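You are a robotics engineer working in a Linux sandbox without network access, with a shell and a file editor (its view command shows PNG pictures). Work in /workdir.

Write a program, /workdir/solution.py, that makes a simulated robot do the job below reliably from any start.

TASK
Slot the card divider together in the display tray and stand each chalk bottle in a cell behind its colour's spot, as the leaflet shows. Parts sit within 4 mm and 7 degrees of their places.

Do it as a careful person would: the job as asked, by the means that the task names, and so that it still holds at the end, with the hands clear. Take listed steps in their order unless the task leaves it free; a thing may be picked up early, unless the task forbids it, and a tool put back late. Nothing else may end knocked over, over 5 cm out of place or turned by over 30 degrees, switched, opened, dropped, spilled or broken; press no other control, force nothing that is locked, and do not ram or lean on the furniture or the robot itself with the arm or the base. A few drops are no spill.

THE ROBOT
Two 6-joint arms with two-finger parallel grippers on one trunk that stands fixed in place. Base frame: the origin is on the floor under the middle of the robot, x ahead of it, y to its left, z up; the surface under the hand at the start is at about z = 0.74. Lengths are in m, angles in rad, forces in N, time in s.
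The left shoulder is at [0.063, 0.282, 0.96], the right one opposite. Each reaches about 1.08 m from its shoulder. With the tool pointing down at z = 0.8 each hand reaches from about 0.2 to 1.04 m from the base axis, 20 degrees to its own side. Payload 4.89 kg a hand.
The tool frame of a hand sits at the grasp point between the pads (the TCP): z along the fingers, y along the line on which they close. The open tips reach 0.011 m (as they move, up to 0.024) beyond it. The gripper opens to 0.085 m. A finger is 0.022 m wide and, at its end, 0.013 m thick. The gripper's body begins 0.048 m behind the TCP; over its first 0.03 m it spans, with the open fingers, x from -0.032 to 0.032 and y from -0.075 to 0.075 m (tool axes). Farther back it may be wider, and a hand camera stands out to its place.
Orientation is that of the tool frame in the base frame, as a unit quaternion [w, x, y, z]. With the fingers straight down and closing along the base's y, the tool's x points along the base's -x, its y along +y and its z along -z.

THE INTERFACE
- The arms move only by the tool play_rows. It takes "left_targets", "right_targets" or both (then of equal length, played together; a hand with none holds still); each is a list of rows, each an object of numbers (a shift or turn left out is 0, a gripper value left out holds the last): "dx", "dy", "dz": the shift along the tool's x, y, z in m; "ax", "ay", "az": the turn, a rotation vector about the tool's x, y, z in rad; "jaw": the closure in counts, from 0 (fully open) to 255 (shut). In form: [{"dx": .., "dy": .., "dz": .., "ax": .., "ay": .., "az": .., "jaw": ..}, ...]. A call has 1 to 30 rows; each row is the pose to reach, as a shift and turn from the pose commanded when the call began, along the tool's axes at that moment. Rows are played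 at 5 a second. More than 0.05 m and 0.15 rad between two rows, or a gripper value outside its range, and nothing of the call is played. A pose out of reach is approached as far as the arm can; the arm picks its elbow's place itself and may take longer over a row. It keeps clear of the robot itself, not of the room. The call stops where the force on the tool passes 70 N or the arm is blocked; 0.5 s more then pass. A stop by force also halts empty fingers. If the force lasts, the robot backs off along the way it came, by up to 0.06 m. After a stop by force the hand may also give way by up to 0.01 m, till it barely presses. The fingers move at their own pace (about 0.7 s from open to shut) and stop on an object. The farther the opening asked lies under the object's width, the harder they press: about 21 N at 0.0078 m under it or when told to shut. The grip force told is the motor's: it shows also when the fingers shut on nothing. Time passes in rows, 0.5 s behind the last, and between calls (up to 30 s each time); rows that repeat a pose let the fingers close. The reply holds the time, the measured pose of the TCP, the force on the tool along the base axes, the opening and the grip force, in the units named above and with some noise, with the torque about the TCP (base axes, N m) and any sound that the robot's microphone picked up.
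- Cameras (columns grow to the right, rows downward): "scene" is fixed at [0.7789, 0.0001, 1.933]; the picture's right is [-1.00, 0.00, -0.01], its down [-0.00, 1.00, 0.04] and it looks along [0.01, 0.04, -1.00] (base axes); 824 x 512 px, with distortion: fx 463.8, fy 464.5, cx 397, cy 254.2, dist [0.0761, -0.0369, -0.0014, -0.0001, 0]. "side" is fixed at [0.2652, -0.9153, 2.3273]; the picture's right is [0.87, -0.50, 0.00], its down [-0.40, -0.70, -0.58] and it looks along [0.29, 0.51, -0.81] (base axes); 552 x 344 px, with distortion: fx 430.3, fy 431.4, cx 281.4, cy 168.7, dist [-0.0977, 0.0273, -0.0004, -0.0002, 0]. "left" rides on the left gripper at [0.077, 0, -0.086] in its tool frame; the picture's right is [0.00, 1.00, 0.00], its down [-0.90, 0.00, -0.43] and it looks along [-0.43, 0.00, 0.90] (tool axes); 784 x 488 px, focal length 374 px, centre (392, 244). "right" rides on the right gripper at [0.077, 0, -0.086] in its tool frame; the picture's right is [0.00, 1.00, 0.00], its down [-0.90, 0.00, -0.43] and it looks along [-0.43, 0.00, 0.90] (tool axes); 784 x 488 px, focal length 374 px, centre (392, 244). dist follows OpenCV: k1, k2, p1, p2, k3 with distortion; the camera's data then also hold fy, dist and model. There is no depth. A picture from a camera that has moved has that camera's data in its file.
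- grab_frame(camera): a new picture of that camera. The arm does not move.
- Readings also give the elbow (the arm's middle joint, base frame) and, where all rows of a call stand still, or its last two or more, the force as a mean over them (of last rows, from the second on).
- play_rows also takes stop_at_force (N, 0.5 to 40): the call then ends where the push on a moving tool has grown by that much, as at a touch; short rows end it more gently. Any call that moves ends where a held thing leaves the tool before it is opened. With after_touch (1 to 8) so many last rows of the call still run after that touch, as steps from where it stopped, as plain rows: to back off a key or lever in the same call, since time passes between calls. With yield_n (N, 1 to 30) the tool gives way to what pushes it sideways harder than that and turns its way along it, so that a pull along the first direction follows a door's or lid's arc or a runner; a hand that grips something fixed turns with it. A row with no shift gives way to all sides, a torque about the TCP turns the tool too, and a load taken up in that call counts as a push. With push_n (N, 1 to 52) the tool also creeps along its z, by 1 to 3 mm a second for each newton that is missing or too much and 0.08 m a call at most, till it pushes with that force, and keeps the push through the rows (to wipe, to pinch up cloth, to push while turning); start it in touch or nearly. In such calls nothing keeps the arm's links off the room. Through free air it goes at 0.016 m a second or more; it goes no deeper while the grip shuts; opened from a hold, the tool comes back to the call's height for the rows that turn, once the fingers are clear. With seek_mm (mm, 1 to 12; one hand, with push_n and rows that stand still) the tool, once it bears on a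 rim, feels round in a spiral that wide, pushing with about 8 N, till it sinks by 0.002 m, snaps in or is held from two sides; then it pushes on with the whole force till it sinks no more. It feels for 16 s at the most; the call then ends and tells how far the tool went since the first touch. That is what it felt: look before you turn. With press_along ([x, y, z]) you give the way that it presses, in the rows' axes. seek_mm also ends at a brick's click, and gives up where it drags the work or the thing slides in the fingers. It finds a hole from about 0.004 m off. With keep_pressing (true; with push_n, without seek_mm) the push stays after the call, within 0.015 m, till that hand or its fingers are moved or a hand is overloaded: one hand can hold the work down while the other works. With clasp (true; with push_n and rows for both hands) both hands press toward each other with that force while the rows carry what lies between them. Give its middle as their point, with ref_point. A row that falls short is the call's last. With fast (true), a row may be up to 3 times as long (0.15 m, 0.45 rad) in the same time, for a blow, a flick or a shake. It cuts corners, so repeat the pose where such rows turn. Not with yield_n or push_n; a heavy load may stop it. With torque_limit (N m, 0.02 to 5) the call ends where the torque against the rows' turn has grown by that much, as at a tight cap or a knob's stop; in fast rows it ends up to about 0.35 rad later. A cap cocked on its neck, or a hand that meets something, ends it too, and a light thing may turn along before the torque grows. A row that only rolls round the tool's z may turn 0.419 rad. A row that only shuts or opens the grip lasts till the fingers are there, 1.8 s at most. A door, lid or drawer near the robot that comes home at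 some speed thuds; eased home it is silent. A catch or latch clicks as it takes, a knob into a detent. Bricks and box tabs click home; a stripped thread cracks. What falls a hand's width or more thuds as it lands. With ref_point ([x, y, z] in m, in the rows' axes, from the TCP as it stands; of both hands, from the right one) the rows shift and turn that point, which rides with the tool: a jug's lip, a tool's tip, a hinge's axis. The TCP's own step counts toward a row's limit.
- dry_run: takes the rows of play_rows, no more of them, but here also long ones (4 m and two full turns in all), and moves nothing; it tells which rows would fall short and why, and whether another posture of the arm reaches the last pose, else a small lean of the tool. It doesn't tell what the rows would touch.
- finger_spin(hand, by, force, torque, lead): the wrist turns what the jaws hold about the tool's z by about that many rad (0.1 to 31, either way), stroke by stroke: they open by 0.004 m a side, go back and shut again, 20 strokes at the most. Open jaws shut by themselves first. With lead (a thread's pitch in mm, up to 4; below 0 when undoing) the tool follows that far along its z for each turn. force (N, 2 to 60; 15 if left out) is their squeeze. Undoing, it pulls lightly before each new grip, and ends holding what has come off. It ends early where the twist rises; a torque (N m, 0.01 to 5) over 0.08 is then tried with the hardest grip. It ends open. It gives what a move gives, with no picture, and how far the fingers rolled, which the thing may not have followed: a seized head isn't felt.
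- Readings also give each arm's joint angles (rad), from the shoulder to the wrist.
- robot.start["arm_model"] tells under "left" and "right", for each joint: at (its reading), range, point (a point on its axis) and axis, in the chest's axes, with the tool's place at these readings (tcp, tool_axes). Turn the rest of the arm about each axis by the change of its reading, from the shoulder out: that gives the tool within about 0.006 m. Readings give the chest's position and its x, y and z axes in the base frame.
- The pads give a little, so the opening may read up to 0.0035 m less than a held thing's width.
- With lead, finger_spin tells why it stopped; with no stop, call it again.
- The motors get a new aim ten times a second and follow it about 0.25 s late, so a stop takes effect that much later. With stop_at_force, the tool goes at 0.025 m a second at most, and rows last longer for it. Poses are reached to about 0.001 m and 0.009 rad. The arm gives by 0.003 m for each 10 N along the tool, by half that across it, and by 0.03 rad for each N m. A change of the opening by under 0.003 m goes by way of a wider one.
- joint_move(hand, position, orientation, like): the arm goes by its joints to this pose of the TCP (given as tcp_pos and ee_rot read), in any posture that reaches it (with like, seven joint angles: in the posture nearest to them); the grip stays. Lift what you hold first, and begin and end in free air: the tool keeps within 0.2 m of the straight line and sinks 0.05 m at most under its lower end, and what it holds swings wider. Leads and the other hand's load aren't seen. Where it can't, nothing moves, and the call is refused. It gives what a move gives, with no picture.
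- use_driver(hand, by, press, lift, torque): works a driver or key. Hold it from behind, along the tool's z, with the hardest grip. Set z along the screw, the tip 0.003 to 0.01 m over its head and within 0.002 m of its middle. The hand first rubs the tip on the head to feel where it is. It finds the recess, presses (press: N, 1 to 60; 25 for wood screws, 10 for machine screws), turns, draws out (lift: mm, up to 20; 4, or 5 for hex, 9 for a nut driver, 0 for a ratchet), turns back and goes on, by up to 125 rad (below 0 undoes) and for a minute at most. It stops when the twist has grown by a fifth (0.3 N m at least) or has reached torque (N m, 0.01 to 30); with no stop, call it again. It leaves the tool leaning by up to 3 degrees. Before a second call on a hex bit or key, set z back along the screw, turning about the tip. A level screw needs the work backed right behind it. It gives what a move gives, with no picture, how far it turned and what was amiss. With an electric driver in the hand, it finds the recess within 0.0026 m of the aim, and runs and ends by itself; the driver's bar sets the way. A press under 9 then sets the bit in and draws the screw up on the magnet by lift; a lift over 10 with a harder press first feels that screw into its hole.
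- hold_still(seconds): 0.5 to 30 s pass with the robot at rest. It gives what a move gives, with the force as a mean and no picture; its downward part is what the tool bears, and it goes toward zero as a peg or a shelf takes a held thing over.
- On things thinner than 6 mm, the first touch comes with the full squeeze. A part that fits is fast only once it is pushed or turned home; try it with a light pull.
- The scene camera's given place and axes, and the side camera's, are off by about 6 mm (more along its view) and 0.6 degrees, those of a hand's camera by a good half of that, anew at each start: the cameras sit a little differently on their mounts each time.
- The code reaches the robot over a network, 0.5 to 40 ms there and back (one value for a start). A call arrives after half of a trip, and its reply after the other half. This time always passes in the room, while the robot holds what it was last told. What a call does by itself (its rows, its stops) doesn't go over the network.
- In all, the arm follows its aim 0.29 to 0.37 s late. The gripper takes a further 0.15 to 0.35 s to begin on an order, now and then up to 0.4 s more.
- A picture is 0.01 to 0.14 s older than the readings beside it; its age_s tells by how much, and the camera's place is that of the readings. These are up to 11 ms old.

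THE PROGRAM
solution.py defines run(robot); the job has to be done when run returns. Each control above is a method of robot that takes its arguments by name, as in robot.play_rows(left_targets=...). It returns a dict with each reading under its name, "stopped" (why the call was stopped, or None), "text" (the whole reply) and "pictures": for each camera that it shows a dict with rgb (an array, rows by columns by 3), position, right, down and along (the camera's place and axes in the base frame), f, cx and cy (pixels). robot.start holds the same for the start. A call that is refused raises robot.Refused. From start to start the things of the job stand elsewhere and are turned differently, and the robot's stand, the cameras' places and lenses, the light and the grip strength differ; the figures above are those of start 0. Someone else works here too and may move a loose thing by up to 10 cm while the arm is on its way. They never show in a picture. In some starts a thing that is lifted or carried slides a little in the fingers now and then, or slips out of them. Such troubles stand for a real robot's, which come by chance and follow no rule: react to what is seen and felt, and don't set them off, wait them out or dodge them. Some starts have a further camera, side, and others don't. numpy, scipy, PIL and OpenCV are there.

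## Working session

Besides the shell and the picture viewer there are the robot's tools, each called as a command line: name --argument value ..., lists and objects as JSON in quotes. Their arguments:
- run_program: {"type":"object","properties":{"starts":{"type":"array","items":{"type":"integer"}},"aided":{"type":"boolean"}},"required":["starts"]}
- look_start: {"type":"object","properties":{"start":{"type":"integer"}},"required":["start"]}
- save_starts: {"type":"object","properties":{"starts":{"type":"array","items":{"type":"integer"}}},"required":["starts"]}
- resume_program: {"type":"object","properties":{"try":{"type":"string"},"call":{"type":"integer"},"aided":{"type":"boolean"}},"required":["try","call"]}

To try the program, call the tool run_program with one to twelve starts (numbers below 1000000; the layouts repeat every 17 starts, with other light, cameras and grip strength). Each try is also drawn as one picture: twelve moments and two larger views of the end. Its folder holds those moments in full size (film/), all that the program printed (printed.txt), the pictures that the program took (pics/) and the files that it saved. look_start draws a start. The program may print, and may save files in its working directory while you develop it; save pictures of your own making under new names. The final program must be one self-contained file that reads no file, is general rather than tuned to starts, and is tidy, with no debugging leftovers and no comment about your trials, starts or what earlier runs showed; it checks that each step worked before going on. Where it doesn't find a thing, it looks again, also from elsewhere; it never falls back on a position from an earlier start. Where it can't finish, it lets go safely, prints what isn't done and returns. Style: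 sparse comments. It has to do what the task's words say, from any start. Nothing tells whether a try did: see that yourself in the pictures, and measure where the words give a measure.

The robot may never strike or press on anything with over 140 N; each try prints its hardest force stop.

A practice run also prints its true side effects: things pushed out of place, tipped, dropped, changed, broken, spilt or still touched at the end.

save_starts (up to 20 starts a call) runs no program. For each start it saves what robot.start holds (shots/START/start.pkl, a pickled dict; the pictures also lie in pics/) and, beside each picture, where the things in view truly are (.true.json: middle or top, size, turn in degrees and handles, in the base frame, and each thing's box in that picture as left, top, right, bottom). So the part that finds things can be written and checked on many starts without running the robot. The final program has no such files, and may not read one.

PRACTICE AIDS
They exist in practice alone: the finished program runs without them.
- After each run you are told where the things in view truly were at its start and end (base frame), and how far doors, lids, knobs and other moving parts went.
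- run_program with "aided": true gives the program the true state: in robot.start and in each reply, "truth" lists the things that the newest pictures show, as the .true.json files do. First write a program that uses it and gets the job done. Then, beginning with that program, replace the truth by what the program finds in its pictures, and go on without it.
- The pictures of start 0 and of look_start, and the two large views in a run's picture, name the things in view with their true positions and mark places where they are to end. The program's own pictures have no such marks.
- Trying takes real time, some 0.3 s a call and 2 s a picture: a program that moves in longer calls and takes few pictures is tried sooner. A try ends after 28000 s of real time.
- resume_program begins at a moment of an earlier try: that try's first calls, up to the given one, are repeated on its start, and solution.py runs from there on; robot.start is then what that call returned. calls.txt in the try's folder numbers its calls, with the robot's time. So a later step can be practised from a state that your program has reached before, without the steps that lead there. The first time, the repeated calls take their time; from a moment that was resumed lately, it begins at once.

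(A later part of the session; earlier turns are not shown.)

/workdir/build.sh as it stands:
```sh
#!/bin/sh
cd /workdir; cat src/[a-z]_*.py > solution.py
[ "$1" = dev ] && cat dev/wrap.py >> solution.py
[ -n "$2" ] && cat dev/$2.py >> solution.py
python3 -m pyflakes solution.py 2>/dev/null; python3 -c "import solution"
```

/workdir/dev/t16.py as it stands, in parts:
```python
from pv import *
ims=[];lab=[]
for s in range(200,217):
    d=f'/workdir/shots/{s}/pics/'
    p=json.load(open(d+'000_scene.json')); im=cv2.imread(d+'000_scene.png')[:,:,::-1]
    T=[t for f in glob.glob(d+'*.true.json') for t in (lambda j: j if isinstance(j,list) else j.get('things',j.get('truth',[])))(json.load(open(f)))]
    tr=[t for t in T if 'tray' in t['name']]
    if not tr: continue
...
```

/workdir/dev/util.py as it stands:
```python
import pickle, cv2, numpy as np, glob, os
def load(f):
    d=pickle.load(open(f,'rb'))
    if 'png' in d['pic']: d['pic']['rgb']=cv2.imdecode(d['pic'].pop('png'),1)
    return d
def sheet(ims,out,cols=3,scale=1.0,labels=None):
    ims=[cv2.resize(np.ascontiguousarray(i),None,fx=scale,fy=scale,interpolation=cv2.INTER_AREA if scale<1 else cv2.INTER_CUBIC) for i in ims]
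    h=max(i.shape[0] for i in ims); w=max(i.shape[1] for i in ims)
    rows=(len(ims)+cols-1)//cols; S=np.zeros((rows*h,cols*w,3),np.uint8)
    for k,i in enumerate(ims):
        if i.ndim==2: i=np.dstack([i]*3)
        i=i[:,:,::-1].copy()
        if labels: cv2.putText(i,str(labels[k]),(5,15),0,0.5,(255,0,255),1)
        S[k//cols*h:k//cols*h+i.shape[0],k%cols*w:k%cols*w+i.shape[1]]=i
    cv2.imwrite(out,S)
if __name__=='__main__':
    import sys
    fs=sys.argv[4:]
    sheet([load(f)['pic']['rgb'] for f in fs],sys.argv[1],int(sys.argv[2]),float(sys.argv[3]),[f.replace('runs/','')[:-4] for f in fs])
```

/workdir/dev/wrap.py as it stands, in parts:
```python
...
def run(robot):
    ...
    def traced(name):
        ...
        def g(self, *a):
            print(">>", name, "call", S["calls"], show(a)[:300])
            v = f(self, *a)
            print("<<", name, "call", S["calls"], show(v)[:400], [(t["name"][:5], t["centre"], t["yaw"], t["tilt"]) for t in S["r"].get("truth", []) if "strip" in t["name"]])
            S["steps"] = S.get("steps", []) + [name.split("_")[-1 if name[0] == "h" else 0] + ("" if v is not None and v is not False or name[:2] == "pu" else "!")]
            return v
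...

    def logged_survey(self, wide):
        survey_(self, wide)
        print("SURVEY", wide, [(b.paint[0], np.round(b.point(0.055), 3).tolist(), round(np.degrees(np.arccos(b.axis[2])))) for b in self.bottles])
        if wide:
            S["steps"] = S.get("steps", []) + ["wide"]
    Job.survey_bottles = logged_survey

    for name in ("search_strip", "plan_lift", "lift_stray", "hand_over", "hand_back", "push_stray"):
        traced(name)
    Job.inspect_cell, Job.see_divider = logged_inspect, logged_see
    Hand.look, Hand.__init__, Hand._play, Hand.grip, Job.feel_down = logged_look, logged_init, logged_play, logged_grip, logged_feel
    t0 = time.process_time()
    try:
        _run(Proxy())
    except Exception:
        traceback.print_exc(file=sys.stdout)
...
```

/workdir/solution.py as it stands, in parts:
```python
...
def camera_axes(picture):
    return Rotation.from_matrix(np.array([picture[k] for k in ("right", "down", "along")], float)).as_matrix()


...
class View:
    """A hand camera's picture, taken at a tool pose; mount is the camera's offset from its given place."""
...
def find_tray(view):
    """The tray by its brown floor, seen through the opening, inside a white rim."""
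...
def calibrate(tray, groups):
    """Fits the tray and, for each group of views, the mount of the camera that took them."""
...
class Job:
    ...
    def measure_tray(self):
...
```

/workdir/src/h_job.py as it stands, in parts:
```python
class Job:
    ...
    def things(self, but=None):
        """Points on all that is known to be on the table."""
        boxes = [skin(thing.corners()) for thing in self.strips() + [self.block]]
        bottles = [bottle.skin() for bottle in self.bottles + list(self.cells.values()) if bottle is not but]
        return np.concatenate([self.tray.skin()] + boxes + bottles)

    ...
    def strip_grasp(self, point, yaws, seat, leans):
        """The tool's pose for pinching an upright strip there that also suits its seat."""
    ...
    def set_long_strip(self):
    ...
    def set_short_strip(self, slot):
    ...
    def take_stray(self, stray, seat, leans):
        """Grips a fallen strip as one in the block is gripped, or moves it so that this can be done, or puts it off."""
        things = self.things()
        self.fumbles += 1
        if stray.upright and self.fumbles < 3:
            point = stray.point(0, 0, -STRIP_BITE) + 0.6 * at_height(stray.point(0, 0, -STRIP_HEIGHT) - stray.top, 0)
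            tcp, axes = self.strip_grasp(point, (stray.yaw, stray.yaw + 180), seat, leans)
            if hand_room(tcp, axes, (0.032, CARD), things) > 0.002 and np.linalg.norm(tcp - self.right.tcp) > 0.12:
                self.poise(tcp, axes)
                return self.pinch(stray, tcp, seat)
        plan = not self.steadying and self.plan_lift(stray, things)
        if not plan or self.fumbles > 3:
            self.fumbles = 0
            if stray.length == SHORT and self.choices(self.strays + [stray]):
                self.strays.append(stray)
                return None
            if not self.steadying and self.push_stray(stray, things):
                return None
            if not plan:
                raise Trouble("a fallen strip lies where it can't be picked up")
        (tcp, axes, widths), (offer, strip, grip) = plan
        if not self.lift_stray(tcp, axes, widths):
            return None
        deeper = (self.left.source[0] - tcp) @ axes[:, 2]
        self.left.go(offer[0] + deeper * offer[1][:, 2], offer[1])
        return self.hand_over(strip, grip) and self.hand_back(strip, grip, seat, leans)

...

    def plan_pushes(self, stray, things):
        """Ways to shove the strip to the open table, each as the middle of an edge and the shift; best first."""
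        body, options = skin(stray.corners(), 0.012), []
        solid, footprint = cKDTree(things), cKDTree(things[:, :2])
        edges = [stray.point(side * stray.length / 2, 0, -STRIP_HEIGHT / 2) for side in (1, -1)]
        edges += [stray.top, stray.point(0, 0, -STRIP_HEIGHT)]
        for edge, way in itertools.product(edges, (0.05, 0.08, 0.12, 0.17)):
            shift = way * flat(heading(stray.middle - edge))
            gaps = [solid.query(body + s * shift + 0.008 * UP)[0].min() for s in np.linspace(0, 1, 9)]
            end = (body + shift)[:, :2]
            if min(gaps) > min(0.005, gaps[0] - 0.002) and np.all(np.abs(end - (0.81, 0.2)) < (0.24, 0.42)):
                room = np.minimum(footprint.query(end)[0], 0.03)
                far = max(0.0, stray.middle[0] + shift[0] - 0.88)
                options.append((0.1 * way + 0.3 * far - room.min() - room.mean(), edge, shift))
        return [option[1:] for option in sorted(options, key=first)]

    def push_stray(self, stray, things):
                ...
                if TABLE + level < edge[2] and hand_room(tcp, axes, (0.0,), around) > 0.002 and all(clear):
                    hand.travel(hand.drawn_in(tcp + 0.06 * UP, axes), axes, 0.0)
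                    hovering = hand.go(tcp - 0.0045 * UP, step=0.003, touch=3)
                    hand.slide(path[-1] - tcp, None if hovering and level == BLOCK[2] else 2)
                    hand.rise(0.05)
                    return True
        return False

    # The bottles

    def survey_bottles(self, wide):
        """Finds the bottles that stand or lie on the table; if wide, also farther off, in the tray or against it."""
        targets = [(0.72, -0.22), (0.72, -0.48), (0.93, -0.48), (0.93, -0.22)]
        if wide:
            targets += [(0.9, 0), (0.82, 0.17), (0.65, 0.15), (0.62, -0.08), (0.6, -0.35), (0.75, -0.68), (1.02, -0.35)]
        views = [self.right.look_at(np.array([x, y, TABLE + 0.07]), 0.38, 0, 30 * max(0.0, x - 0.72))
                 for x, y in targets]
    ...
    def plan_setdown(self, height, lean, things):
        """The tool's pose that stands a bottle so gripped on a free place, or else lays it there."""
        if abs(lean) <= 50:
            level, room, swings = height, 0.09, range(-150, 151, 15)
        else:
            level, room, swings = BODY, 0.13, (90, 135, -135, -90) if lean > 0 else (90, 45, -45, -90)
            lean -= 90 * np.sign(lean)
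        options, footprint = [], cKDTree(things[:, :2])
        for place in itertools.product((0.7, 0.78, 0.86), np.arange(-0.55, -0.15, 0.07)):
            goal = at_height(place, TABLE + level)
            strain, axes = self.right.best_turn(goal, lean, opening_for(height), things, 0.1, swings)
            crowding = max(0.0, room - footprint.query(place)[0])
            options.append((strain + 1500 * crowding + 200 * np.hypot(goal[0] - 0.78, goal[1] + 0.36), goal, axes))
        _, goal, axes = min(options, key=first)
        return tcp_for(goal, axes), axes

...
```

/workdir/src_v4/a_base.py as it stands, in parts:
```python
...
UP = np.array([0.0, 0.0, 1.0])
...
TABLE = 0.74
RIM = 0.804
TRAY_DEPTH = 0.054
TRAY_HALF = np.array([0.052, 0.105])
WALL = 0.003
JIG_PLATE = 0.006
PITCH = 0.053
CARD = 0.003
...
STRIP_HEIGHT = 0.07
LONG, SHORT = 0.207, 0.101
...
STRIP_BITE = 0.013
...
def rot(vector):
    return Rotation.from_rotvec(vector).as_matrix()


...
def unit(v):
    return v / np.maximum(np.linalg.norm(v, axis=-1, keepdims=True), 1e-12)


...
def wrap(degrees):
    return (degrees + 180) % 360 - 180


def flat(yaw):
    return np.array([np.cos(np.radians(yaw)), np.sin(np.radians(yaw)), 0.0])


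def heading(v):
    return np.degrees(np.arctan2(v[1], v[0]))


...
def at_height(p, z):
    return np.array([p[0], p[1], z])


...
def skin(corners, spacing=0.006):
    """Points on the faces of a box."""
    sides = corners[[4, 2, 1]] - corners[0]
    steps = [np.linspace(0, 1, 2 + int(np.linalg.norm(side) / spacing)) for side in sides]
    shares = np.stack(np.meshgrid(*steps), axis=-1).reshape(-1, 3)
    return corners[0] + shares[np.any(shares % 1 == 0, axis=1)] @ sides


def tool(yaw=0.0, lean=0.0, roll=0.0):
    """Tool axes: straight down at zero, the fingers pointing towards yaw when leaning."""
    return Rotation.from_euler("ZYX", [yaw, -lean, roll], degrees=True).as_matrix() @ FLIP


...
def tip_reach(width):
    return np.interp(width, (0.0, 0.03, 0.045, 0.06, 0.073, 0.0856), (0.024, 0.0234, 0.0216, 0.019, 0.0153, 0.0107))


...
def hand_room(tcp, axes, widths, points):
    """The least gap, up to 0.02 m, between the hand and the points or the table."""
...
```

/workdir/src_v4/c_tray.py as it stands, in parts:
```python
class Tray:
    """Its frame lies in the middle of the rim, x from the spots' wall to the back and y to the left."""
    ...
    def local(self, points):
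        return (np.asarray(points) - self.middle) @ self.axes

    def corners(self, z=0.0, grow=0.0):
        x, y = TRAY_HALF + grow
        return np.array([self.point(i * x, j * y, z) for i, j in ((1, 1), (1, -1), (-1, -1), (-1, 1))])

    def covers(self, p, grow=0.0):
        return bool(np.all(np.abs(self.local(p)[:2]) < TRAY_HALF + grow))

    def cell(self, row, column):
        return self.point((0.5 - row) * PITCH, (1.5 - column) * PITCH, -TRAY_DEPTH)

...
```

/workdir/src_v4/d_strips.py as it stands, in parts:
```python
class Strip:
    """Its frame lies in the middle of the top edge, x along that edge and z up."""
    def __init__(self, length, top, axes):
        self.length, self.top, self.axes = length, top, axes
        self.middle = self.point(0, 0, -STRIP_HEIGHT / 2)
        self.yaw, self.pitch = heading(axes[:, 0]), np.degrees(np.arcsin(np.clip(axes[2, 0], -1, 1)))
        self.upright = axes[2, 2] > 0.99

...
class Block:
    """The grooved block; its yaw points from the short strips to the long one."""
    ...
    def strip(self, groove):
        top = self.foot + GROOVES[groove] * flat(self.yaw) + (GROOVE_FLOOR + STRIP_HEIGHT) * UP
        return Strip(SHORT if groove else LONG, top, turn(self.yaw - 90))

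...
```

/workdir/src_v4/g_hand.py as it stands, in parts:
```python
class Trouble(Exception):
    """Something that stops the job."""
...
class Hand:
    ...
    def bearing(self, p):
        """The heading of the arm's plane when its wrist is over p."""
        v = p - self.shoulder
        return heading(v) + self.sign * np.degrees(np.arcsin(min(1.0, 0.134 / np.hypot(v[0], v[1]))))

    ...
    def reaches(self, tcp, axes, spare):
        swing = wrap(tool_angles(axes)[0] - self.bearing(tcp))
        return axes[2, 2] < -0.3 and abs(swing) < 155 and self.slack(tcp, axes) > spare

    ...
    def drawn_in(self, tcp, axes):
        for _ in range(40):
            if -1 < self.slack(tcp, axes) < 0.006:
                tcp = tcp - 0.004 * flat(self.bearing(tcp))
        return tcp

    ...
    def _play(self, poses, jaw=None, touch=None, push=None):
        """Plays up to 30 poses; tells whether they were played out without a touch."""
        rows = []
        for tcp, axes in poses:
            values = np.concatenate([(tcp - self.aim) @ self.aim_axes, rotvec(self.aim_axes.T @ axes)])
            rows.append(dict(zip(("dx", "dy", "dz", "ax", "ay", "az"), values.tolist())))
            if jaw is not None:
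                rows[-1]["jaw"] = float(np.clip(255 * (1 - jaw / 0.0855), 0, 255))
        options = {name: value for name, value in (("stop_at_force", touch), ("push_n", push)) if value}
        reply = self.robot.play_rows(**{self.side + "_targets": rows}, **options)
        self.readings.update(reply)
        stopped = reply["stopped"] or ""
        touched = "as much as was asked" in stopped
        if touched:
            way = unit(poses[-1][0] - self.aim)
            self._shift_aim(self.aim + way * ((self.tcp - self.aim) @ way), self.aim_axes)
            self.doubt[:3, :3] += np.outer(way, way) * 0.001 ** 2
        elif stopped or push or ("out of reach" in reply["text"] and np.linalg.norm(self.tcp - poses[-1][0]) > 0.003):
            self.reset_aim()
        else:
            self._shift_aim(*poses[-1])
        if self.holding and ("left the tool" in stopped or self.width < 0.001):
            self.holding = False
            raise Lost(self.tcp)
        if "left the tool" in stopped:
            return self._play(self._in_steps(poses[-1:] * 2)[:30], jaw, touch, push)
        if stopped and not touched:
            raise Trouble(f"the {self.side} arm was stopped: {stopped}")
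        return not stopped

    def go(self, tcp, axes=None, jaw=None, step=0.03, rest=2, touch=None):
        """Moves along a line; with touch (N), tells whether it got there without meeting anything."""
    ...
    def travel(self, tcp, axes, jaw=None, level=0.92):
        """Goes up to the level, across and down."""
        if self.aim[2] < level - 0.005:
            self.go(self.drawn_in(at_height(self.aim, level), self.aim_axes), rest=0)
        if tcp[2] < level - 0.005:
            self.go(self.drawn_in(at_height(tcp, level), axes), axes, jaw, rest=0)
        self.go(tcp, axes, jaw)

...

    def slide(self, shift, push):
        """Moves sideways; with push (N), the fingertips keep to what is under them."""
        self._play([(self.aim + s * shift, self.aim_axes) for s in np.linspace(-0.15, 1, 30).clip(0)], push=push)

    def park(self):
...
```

View /workdir/dev/o.png

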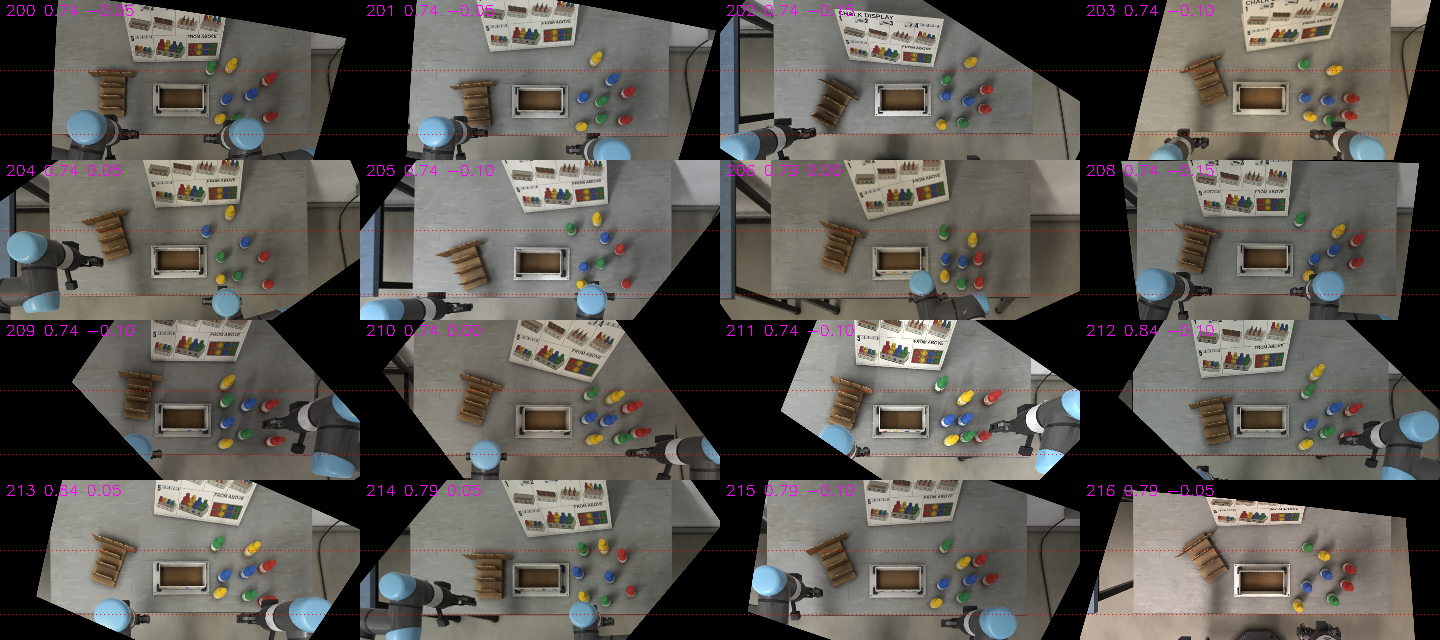

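```bash
cd /workdir; python3 - <<'EOF'
import sys,re; sys.path.insert(0,'/workdir/dev'); from sub import sub
j='src/h_job.py'; h='src/g_hand.py'
s=open(j).read()
a=s.index('    def plan_pushes('); b=s.index('    # The bottles')
s=s[:a]+'''    def drag(self, point, shift, things):
        """Drags what lies at the point with the shut fingertips; tells whether there was room for that."""
        hand = self.left
        outwards = np.cross(flat(hand.bearing(point)), UP)
        for lean, spin in itertools.product((0, 15, 30), (0, 180, 90, 270)):
            axes = rot(np.radians(lean) * outwards) @ tool(heading(shift) + spin)
            tcp = point + (0.003 + 0.013 * np.sin(np.radians(lean))) * UP - tip_reach(0) * axes[:, 2]
            path = [tcp + s * shift for s in np.linspace(0, 1, 9)]
            if all(hand.reaches(p, axes, 0.004) and hand_room(p, axes, (0.0,), things) > 0.002 for p in path):
                hand.travel(hand.drawn_in(tcp + 0.06 * UP, axes), axes, 0.0)
                if not hand.go(tcp - 0.012 * UP, step=0.003, touch=3):
                    hand.slide(shift, -4 * UP, 30)
                hand.rise(0.05)
                return True
        return False

    def drag_clear(self, stray, things):
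        """Drags the strip to the open table."""
        body, options = skin(stray.corners(), 0.012), []
        solid, footprint = cKDTree(things), cKDTree(things[:, :2])
        for yaw, way in itertools.product(range(0, 360, 20), (0.05, 0.08, 0.12, 0.17)):
            shift = way * flat(yaw)
            gaps = [solid.query(body + s * shift + 0.008 * UP)[0].min() for s in np.linspace(0, 1, 9)]
            if min(gaps) > min(0.005, gaps[0] - 0.002) and self.tray.has_table_at(body + shift):
                room = np.minimum(footprint.query((body + shift)[:, :2])[0], 0.03)
                far = max(0.0, stray.middle[0] + shift[0] - 0.88)
                options.append((0.1 * way + 0.3 * far - room.min() - room.mean(), shift))
        return any(self.drag(stray.middle, shift, things) for _, shift in sorted(options, key=first))

    def prop_up(self, strip, things):
        """Gets a strip that lies in the tray to lean on a wall with its top over the rim, in one of two steps."""
        hand, foot = self.left, strip.point(0, 0, -STRIP_HEIGHT)
        way = self.tray.axes[:, 0] * np.sign((foot - strip.top) @ self.tray.axes[:, 0])
        hinge = self.tray.point(0, 0, -TRAY_DEPTH) + TRAY_HALF[0] * way
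        if (hinge - foot) @ way > 0.004:
            return self.drag(strip.middle, ((hinge - foot) @ way + 0.002) * way, things)
        axes = rot(np.radians(10) * np.cross(UP, way)) @ tool(self.tray.yaw)
        nose = tip_reach(0) * axes[:, 2] + 0.011 * unit(np.cross(np.cross(axes[:, 2], way), axes[:, 2]))
        start = hinge - (STRIP_HEIGHT + 0.005) * way - nose
        hand.travel(start + 0.06 * UP - 0.06 * way * axes[:, 2] @ way * way, axes, 0.0)
        hand.go(start - 0.004 * UP, step=0.003, touch=3)
        # Pressed against the wall, the strip's free edge clings to the finger and swings up with it.
        hand.slide(0 * UP, 5 * way, 6)
        floor = hand.tcp[2]
        for angle in np.radians(range(8, 65, 8)):
            reach = (hinge - hand.tcp - nose) @ way
            print("arc", round(np.degrees(angle)), round(reach, 4), round(hand.tcp[2] - floor, 4), hand.readings["left_force"], _truth(hand))
            if reach < 0.03:
                break
            rise = floor + STRIP_HEIGHT * np.sin(angle) - hand.tcp[2]
            hand.slide(rise * UP + max(0.0, reach - STRIP_HEIGHT * np.cos(angle)) * way, 4 * way, 4)
        hand.go(hinge - 0.016 * way + 0.042 * UP - nose, step=0.004)
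        print("near", hand.readings["left_force"], _truth(hand))
        hand.go(hinge + 0.042 * UP - nose, step=0.002, touch=2)
        print("end", (hinge - hand.tcp - nose) @ way, hand.readings["left_force"], _truth(hand))
        hand.go(hand.aim - 0.025 * way, step=0.005, rest=0)
        hand.rise(0.05)
        print("off", _truth(hand))
        return True

'''+s[b:]
open(j,'w').write(s)
sub(j,"start + 0.06 * UP - 0.06 * way * axes[:, 2] @ way * way","start - 0.07 * axes[:, 2]")
sub(j,'''            if not self.steadying and self.push_stray(stray, things):
                return None
''','''            sunk = stray.length == LONG and self.tray.covers(stray.middle) and stray.middle[2] < RIM - 0.015
            if not self.steadying and (self.prop_up if sunk else self.drag_clear)(stray, things):
                return None
''')
sub(j,'''        if stray.upright and self.fumbles < 3:
            point = stray.point(0, 0, -STRIP_BITE) + 0.6 * at_height(stray.point(0, 0, -STRIP_HEIGHT) - stray.top, 0)
            tcp, axes = self.strip_grasp(point, (stray.yaw, stray.yaw + 180), seat, leans)
            if hand_room''','''        slant = 0.6 * at_height(stray.point(0, 0, -STRIP_HEIGHT) - stray.top, 0)
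        for bite in np.arange(STRIP_BITE, -0.004, -0.002) if stray.upright and self.fumbles < 3 else ():
            tcp, axes = self.strip_grasp(stray.top - bite * UP + slant, (stray.yaw, stray.yaw + 180), seat, leans)
            if hand_room''')
sub('src/d_strips.py','axes[2, 2] > 0.99','axes[2, 2] > 0.965')
sub(j,'''        for place in itertools.product((0.7, 0.78, 0.86), np.arange(-0.55, -0.15, 0.07)):
            goal = at_height(place, TABLE + level)
''','''        for x, y in itertools.product((-0.07, 0.0, 0.07), np.arange(-0.51, -0.2, 0.07)):
            goal = at_height(self.tray.point(x, y), TABLE + level)
''')
sub(j,'footprint.query(place)[0])','footprint.query(goal[:2])[0])')
sub(j,'200 * np.hypot(goal[0] - 0.78, goal[1] + 0.36)','200 * np.hypot(x, y + 0.3)')
sub('src/c_tray.py','''    def cell(self, row, column):''','''    def has_table_at(self, points):
        return bool(np.all(np.abs(self.local(points)[:, :2] - (0.075, 0)) < (0.225, 0.6)))

    def cell(self, row, column):''')
sub(h,'''        options = {name: value for name, value in (("stop_at_force", touch), ("push_n", push)) if value}
''','''        options = {"stop_at_force": touch} if touch else {}
        if push:
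            options.update(push_n=float(np.linalg.norm(push)), press_along=unit(push @ self.aim_axes).tolist())
''')
sub(h,'''    def slide(self, shift, push):
        """Moves sideways; with push (N), the fingertips keep to what is under them."""
        self._play([(self.aim + s * shift, self.aim_axes) for s in np.linspace(-0.15, 1, 30).clip(0)], push=push)
''','''    def slide(self, shift, push, rows):
        """Moves while it keeps up a push, which is a vector in N."""
        shares = np.linspace(-0.15, 1, rows).clip(0)
        self._play([(self.aim + s * shift, self.aim_axes) for s in shares], push=tuple(push))
''')
sub('dev/wrap.py','"hand_back", "push_stray")','"hand_back", "drag_clear", "prop_up")')
sub('dev/wrap.py','name[:2] == "pu"','False')
sub('src/a_base.py','JIG_PLATE = 0.006\n','')
EOF
grep -n "upright\b" src/*.py | grep -v '"""' | cut -c1-140
cat > dev/mkresume.py <<'EOF'
import sys,glob,pickle,numpy as np
run,mode=sys.argv[1:3]
D=[pickle.load(open(f,'rb')) for f in sorted(glob.glob(f'/workdir/runs/{run}/*.pkl'))]
m={d['side']:d['mount'].tolist() for d in D if d['mount'] is not None}
T={t['name']:t for d in D for t in d['truth']}
tr=[t for d in D for t in d['truth'] if 'tray' in t['name']][-1]['centre']; b=T['grooved block']
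open('/workdir/dev/resume.py','w').write(f'''

def _truth(hand):
    return [(t["centre"], t["yaw"], t["tilt"]) for t in hand.robot.state["r"]["truth"] if "long" in t["name"]]


def _do(self):
    self.left.mount, self.right.mount = np.array({m['left']}), np.array({m['right']})
    self.tray, self.block = Tray({tr[0]}, {tr[1]}), Block({b['centre'][0]}, {b['centre'][1]}, {b['yaw']+90})
    self.emptied = self.block.strip(0)
    long = {mode=='long'}
    self.grooves, self.slotted = ([1, 2, 3], []) if long else ([], [None, 1, 0])
    t = min((t for t in self.left.robot.state["r"]["truth"] if "strip" in t["name"]), key=lambda t: t["centre"][2])
    self.strays = [Strip(0.1, np.array(t["centre"]) + 0.035 * UP, np.eye(3))]
    choices, self.choices = self.choices, lambda strays: []
    self.set_long_strip() if long else self.set_short_strip(-1)
    self.choices = choices
    if long:
        self.set_short_strip(1)
    raise Trouble("practice ends here")


Job.do = _do
''')
EOF
python3 dev/mkresume.py 042_start121 long; ./build.sh dev resume
```

```text
src/d_strips.py:10:        self.upright = axes[2, 2] > 0.965
src/h_job.py:356:        for bite in np.arange(STRIP_BITE, -0.004, -0.002) if stray.upright and self.fumbles < 3 else ():
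src/h_job.py:455:        upright = Strip(strip.length, self.meeting(), turn(75 - heading(grip[1][:, 2])))
src/h_job.py:457:            right.go(upright.point(*grip[0]), upright.axes @ grip[1])
Traceback (most recent call last):
  File "/workdir/dev/mkresume.py", line 14, in <module>
    self.left.mount, self.right.mount = np.array({m['left']}), np.array({m['right']})
                                                                         ~^^^^^^^^^
KeyError: 'right'
```

resume_program --try "042_start121" --call 70 --aided true

```text
start 121: the program ran to its end; ended at 766 s after 169 calls; force stops 0; side effects: none; picture: runs/043_start121/film.png
truly, at the start (base frame, m): long divider strip middle [0.942, 0.278, 0.783], turned -107.0 degrees; short divider strip middle [0.784, 0.326, 0.783], turned -107.0 degrees; short divider strip middle [0.837, 0.31, 0.783], turned -107.0 degrees; short divider strip middle [0.889, 0.294, 0.783], turned -107.0 degrees; red chalk bottle middle [0.794, -0.386, 0.795], turned 148.0 degrees; red chalk bottle middle [0.678, -0.389, 0.795], turned -8.0 degrees; yellow chalk bottle middle [0.71, -0.222, 0.795], turned -87.0 degrees; yellow chalk bottle middle [0.883, -0.358, 0.795], turned -95.0 degrees; blue chalk bottle middle [0.79, -0.229, 0.795], turned 46.0 degrees; blue chalk bottle middle [0.777, -0.309, 0.795], turned 93.0 degrees; green chalk bottle middle [0.922, -0.219, 0.795], turned -149.0 degrees; green chalk bottle middle [0.673, -0.304, 0.795], turned -15.0 degrees; grooved block middle [0.863, 0.302, 0.752], turned -107.0 degrees; display tray middle [0.79, 0.0, 0.775], turned -90.0 degrees
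truly, at the end (base frame, m): long divider strip middle [0.791, 0.0, 0.785], turned 91.0 degrees; short divider strip middle [0.783, 0.328, 0.783], turned -107.0 degrees; short divider strip middle [0.836, 0.31, 0.783], turned -107.0 degrees; short divider strip middle [0.889, 0.294, 0.783], turned -107.0 degrees; red chalk bottle middle [0.794, -0.386, 0.795], turned 148.0 degrees; red chalk bottle middle [0.678, -0.389, 0.795], turned -8.0 degrees; yellow chalk bottle middle [0.71, -0.222, 0.795], turned -87.0 degrees; yellow chalk bottle middle [0.883, -0.358, 0.795], turned -95.0 degrees; blue chalk bottle middle [0.79, -0.229, 0.795], turned 46.0 degrees; blue chalk bottle middle [0.777, -0.309, 0.795], turned 93.0 degrees; green chalk bottle middle [0.922, -0.219, 0.795], turned -149.0 degrees; green chalk bottle middle [0.673, -0.304, 0.795], turned -15.0 degrees; grooved block middle [0.863, 0.302, 0.752], turned -107.0 degrees
NUDGED set_long_strip/carry_strip 13 False

Not finished: a strip that slipped away was not found. Still to place: 4 of the 4 strips and 8 of the 8 bottles.
```

```bash
cd /workdir; python3 - <<'EOF'
import sys; sys.path.insert(0,'/workdir/dev'); from sub import sub
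sub('dev/mkresume.py',"T={t['name']","""from pv import *
S=mod('/workdir/dev/solution_v4.py')
from util import load
F=sorted(glob.glob(f'/workdir/runs/{run}/*measure_tray.pkl')); V=[(lambda d: S.View(d['pic'],d['p'],S.camera_axes(d['pic']).T@S.LENS_AXES,d['w'],None,[]))(load(f)) for f in F]
if 'right' not in m:
    S.calibrate(S.find_tray(V[0]),[V[1:6]]); m['right']=V[1].mount.tolist()
T={t['name']""")
EOF
(cd dev; python3 mkresume.py 042_start121 long) && ./build.sh dev resume && tail -22 solution.py | cut -c1-150 | head -8
```

```text
def _truth(hand):
    return [(t["centre"], t["yaw"], t["tilt"]) for t in hand.robot.state["r"]["truth"] if "long" in t["name"]]


def _do(self):
    self.left.mount, self.right.mount = np.array([0.0007807683020214942, 0.0010668576007798714, -0.0012055430055879382, -0.000179198303424168, -0.0006
    self.tray, self.block = Tray(0.79, 0.0), Block(0.863, 0.302, -17.0)
```

resume_program --try "042_start121" --call 70 --aided true

```text
start 121: the program ran to its end; ended at 213 s after 4 calls; force stops 0; side effects: none; picture: runs/044_start121/film.png
truly, at the start (base frame, m): long divider strip middle [0.942, 0.278, 0.783], turned -107.0 degrees; short divider strip middle [0.784, 0.326, 0.783], turned -107.0 degrees; short divider strip middle [0.837, 0.31, 0.783], turned -107.0 degrees; short divider strip middle [0.889, 0.294, 0.783], turned -107.0 degrees; red chalk bottle middle [0.794, -0.386, 0.795], turned 148.0 degrees; red chalk bottle middle [0.678, -0.389, 0.795], turned -8.0 degrees; yellow chalk bottle middle [0.71, -0.222, 0.795], turned -87.0 degrees; yellow chalk bottle middle [0.883, -0.358, 0.795], turned -95.0 degrees; blue chalk bottle middle [0.79, -0.229, 0.795], turned 46.0 degrees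; blue chalk bottle middle [0.777, -0.309, 0.795], turned 93.0 degrees; green chalk bottle middle [0.922, -0.219, 0.795], turned -149.0 degrees; green chalk bottle middle [0.673, -0.304, 0.795], turned -15.0 degrees; grooved block middle [0.863, 0.302, 0.752], turned -107.0 degrees; display tray middle [0.79, 0.0, 0.775], turned -90.0 degrees
truly, at the end (base frame, m): long divider strip middle [0.791, 0.0, 0.785], turned 91.0 degrees; short divider strip middle [0.784, 0.326, 0.783], turned -107.0 degrees; short divider strip middle [0.837, 0.31, 0.783], turned -107.0 degrees; short divider strip middle [0.889, 0.294, 0.783], turned -107.0 degrees; red chalk bottle middle [0.794, -0.386, 0.795], turned 148.0 degrees; red chalk bottle middle [0.678, -0.389, 0.795], turned -8.0 degrees; yellow chalk bottle middle [0.71, -0.222, 0.795], turned -87.0 degrees; yellow chalk bottle middle [0.883, -0.358, 0.795], turned -95.0 degrees; blue chalk bottle middle [0.79, -0.229, 0.795], turned 46.0 degrees; blue chalk bottle middle [0.777, -0.309, 0.795], turned 93.0 degrees; green chalk bottle middle [0.922, -0.219, 0.795], turned -149.0 degrees; green chalk bottle middle [0.673, -0.304, 0.795], turned -15.0 degrees; grooved block middle [0.863, 0.302, 0.752], turned -107.0 degrees

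Not finished: 'calls'. Still to place: 4 of the 4 strips and 8 of the 8 bottles.
```

```bash
cd /workdir; d=$(ls -d runs/*_start121 | tail -1); grep -v -E "^(STRIP|CELL|>>)" $d/log.txt | cut -c1-170 | head -50
```

```text
Not finished: 'calls'. Still to place: 4 of the 4 strips and 8 of the 8 bottles.
aim errors [0.6164 0.7089 0.6442] [1.34  1.7   1.522] cpu 1 clock 213.3 calls 4 pics 0
```

```bash
cd /workdir; ls; ls src src_v4 dev; wc -l src/*.py; cat build.sh; cat dev/wrap.py
```

```text
build.sh
dev
montage.py
pics
runs
shots
solution.py
src
src_v1
src_v2
src_v3
src_v4
start0
v
dev:
aided2.py
b1.py
base0.py
base1.py
base2.py
drop3.py
drop4.py
drop_bottles.py
drop_strips.py
drop_strips2.py
exp_d.py
exp_w.py
lib.py
light.pkl
mkresume.py
mounts.pkl
o.png
pv.py
r32_a.png
r32_b.png
reject.py
resume.py
s1.py
s102.png
s108.png
s109.png
s115.png
s2.py
s3.py
s4.py
s5.py
sheet.py
solution_v3.py
solution_v4.py
strays.pkl
sub.py
t1.py
t10.py
t11.py
t12.py
t13.py
t14.py
t15.py
t16.py
t2.py
t3.py
t3b.py
t4.py
t4b.py
t4c.py
t4d.py
t4e.py
t5.py
t6.py
t7.py
t8.py
t9.py
trim.py
util.py
wrap.py

src:
a_base.py
b_view.py
c_tray.py
d_strips.py
e_bottles.py
f_strays.py
g_hand.py
h_job.py

src_v4:
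a_base.py
b_view.py
c_tray.py
d_strips.py
e_bottles.py
f_strays.py
g_hand.py
h_job.py
  149 src/a_base.py
  222 src/b_view.py
  113 src/c_tray.py
   91 src/d_strips.py
  141 src/e_bottles.py
  162 src/f_strays.py
  233 src/g_hand.py
  749 src/h_job.py
 1860 total
#!/bin/sh
cd /workdir; cat src/[a-z]_*.py > solution.py
[ "$1" = dev ] && cat dev/wrap.py >> solution.py
[ -n "$2" ] && cat dev/$2.py >> solution.py
python3 -m pyflakes solution.py 2>/dev/null; python3 -c "import solution"


# ---- development wrapper: logs only ----
_run = run


def run(robot):
    import sys, pickle, traceback, inspect, time
    from scipy.optimize import linear_sum_assignment as lsa
    out = sys.stdout
    sys.stdout = open("log.txt", "w", buffering=1)
    np.set_printoptions(suppress=True, precision=4, linewidth=200)
    S = dict(n=0, r=dict(robot.start), held={}, known=[dict(t) for t in robot.start.get("truth", [])], events=[], hands={})

    def where():
        return "/".join(f.function for f in inspect.stack(0)[::-1] if f.function in vars(Job) and f.function != "do" or f.function in ("lower",))

    def event(*a):
        print(*a)
        S["events"].append(" ".join(map(str, a))[:150])

    def nearest(names, p):
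        c = [t for t in S["r"].get("truth", []) if any(n in t["name"] for n in names)]
        return min(c, key=lambda t: np.linalg.norm(np.array(t["centre"]) - p)) if c else None

    def watch(r):
        S["r"].update(r)
        clock = S["r"]["clock"]
        extra = [l for l in r.get("text", "").split("\n") if l and not l.startswith(("left", "right", "chest", "clock", "stopped"))]
        if extra and "clock" in r:
            print("TEXT", clock, extra)
        if r.get("stopped"):
            print("STOP", clock, where(), r["stopped"][:50], "L", r["left_tcp_pos"], "R", r["right_tcp_pos"])
        if "truth" not in r:
            return
        for side, h in S["hands"].items():
            if h.holding and "clock" in r:
                p = np.array(r[side + "_tcp_pos"]); R = Rotation.from_quat(np.roll(r[side + "_ee_rot"], -1)).as_matrix()
                H = S["held"].get(side)
                t = nearest([H["name"]] if H else ["strip", "bottle"], p + (R @ H["rel"] if H else -0.03 * UP))
                if not t:
                    continue
                rel = R.T @ (np.array(t["centre"]) - p)
                if not H:
                    S["held"][side] = dict(name=t["name"], rel=rel, t=clock, z=p[2]); print("grip", clock, t["name"], r[side + "_grip_width"], r[side + "_gripper_force"], np.round(tool_angles(R)), np.round(rel * 1000, 1))
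                elif np.linalg.norm(rel - H["rel"]) > 0.0018:
                    print("SLID", clock, "after %.1f s dz %.3f" % (clock - H["t"], p[2] - H["z"]), t["name"], np.round(R @ (rel - H["rel"]) * 1000, 1), t["centre"], t["yaw"], t["tilt"], t["foot_top_z"], r[side + "_grip_width"])
                    H["rel"] = rel
            elif not h.holding:
                S["held"].pop(side, None)
        for name in {t["name"] for t in r["truth"]}:
            A = [t for t in r["truth"] if t["name"] == name]; B = [k for k in S["known"] if k["name"] == name]
            D = np.array([[np.linalg.norm(np.array(k["centre"]) - t["centre"]) ** 0.5 for k in B] for t in A]).reshape(len(A), len(B))
            ii, jj = lsa(D)
            for i, j in zip(ii, jj):
                if D[i, j] ** 2 > 0.005:
                    if not any(H["name"] == name for H in S["held"].values()):
                        print("MOVED", clock, where(), name, B[j]["centre"], A[i]["centre"], B[j]["yaw"], A[i]["yaw"], A[i]["tilt"], "R", S["r"]["right_tcp_pos"], "L", S["r"]["left_tcp_pos"])
                    B[j].update(A[i])
            S["known"].extend(dict(A[i]) for i in range(len(A)) if i not in ii)

    class Proxy:
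        Refused, state = robot.Refused, S
        start = {k: v for k, v in robot.start.items() if k != "truth"}

        def __getattr__(self, name):
            def call(**kw):
                S["calls"] = S.get("calls", 0) + 1
                r = inject(robot, name, kw, where(), S) if "inject" in globals() else None
                r = r or getattr(robot, name)(**kw)
                watch(r)
                S["last"] = r
                return {k: v for k, v in r.items() if k != "truth"}
            return call

    look, init, play, grip = Hand.look, Hand.__init__, Hand._play, Hand.grip

    def logged_look(self):
        view = look(self)
        r = S["last"]; pic = dict(r["pictures"][self.side]); pic["png"] = cv2.imencode(".png", pic.pop("rgb"))[1]; S["n"] += 1
        pickle.dump(dict(pic=pic, truth=r.get("truth"), p=self.tcp, R=self.axes, side=self.side, w=self.width, mount=self.mount, call=S["calls"]),
                    open("%03d_%s_%s.pkl" % (S["n"], self.side, where().split("/")[-1]), "wb"))
        return view

    def logged_init(self, *a):
        init(self, *a); S["hands"][self.side] = self

    def logged_play(self, poses, jaw=None, touch=None, push=None):
        try:
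            ok = play(self, poses, jaw, touch, push)
        except Lost:
            event("LOST", S["r"]["clock"], "call", S["calls"], where(), self.tcp)
            raise
        S.setdefault("errs", []).append(self.tcp - poses[-1][0] if ok else np.zeros(3))
        return ok

    def logged_grip(self, *a):
        ok = grip(self, *a)
        print("call", S["calls"], where(), "grip", ok, self.width)
        watch({k: v for k, v in S["r"].items() if k not in ("text", "stopped")})
        return ok

    feel = Job.feel_down

    def logged_feel(self, hand, tcp, enough, nudges, force=5):
        n = S["calls"]
        t = nearest(["strip", "bottle"], hand.tcp - 0.03 * UP)
        print("call", n, "feel", where(), "aim", tcp, "thing", t and (t["centre"], t["yaw"], t["tilt"], t["foot_top_z"]), "tcp", hand.tcp)
        ok = feel(self, hand, tcp, enough, nudges, force)
        print("   felt", ok, "calls", S["calls"] - n, "above %.4f" % (hand.tcp[2] - tcp[2]), S["r"][hand.side + "_force"])
        if S["calls"] - n > 2:
            event("NUDGED", where(), S["calls"] - n, ok)
        return ok

    inspect_, see_ = Job.inspect_cell, Job.see_divider

    def logged_inspect(self, cell, views):
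        there = inspect_(self, cell, views); ok = self.filled(cell)
        m = self.tray.cell(*cell); t = nearest(["bottle"], m + 0.055 * UP); b = self.cells.get(cell)
        print("CELL", cell, ok, "seen", b and np.round((b.foot - m)[:2] * 1000, 1), "true", t and (np.round((t["centre"] - m)[:2] * 1000, 1), t["tilt"]), where())
        if not ok and b:
            event("OFFCELL", cell, b and np.round((b.foot - m)[:2] * 1000, 1))
        return there

    def logged_see(self, slots, views):
        strips = see_(self, slots, views)
        for slot, q in zip(slots, strips):
            seat = self.seat(slot); t = nearest(["long" if slot is None else "short"], seat.top)
            print("STRIP", slot, q and np.round(np.r_[(q.top - seat.top) * 1000, q.yaw, q.pitch], 1), "true", t and (np.round((t["centre"] - seat.top + 0.035 * UP) * 1000, 1), t["yaw"], t["tilt"]))
        return strips

    right_ = Job.right_bottle

    def logged_right(self, bottle):
        print("RIGHTING call", S["calls"], bottle.paint, bottle.point(0.055), round(heading(bottle.axis)), "tilt", round(np.degrees(np.arccos(bottle.axis[2]))))
        right_(self, bottle)
        print("RIGHTED", [(t["centre"], t["tilt"]) for t in S["known"] if bottle.paint in t["name"]])
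        S["steps"] = S.get("steps", []) + ["right:" + bottle.paint[0] + ("L" if bottle.lying else "F")]

    Job.right_bottle = logged_right

    def show(v):
        if isinstance(v, Strip):
            return "Strip(%d mid %s yaw %.0f pitch %.0f tilt %.0f)" % (v.length * 1000, np.round(v.middle, 4), v.yaw, v.pitch, np.degrees(np.arccos(np.clip(v.axes[2, 2], -1, 1))))
        if isinstance(v, np.ndarray):
            return "R%s" % np.round(tool_angles(v)) if v.shape == (3, 3) else str(np.round(v, 4)) if v.size < 8 else "array"
        return "(" + ", ".join(map(show, v)) + ")" if isinstance(v, (tuple, list)) else str(v)

    def traced(name):
        f = getattr(Job, name)

        def g(self, *a):
            print(">>", name, "call", S["calls"], show(a)[:300])
            v = f(self, *a)
            print("<<", name, "call", S["calls"], show(v)[:400], [(t["name"][:5], t["centre"], t["yaw"], t["tilt"]) for t in S["r"].get("truth", []) if "strip" in t["name"]])
            S["steps"] = S.get("steps", []) + [name.split("_")[-1 if name[0] == "h" else 0] + ("" if v is not None and v is not False or False else "!")]
            return v
        setattr(Job, name, g)

    def shown(name):
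        f = getattr(Job, name)

        def g(self, *a):
            v = f(self, *a)
            print("==", name, show(v)[:300])
            return v
        setattr(Job, name, g)

    shown("plan_regrip"); shown("plan_setdown")
    survey_ = Job.survey_bottles

    def logged_survey(self, wide):
        survey_(self, wide)
        print("SURVEY", wide, [(b.paint[0], np.round(b.point(0.055), 3).tolist(), round(np.degrees(np.arccos(b.axis[2])))) for b in self.bottles])
        if wide:
            S["steps"] = S.get("steps", []) + ["wide"]
    Job.survey_bottles = logged_survey

    for name in ("search_strip", "plan_lift", "lift_stray", "hand_over", "hand_back", "drag_clear", "prop_up"):
        traced(name)
    Job.inspect_cell, Job.see_divider = logged_inspect, logged_see
    Hand.look, Hand.__init__, Hand._play, Hand.grip, Job.feel_down = logged_look, logged_init, logged_play, logged_grip, logged_feel
    t0 = time.process_time()
    try:
        _run(Proxy())
    except Exception:
        traceback.print_exc(file=sys.stdout)
    E = np.array(S.get("errs", [[0, 0, 0]])) * 1000
    print("aim errors", E.std(0), np.percentile(np.abs(E), 98, axis=0), "cpu %.0f" % (time.process_time() - t0), "clock", S["r"]["clock"], "calls", S.get("calls"), "pics", S["n"])
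    lines = open("log.txt").read().split("\n")
    sys.stdout = out
    print("\n".join([e for e in S["events"] if not (e.startswith("LOST") and "inject" in globals())][:10] + [" ".join(S.get("steps", []))] + [l[:200] for l in lines if l.startswith(("Not ", "The ", "Trace")) or "Error" in l]))
```

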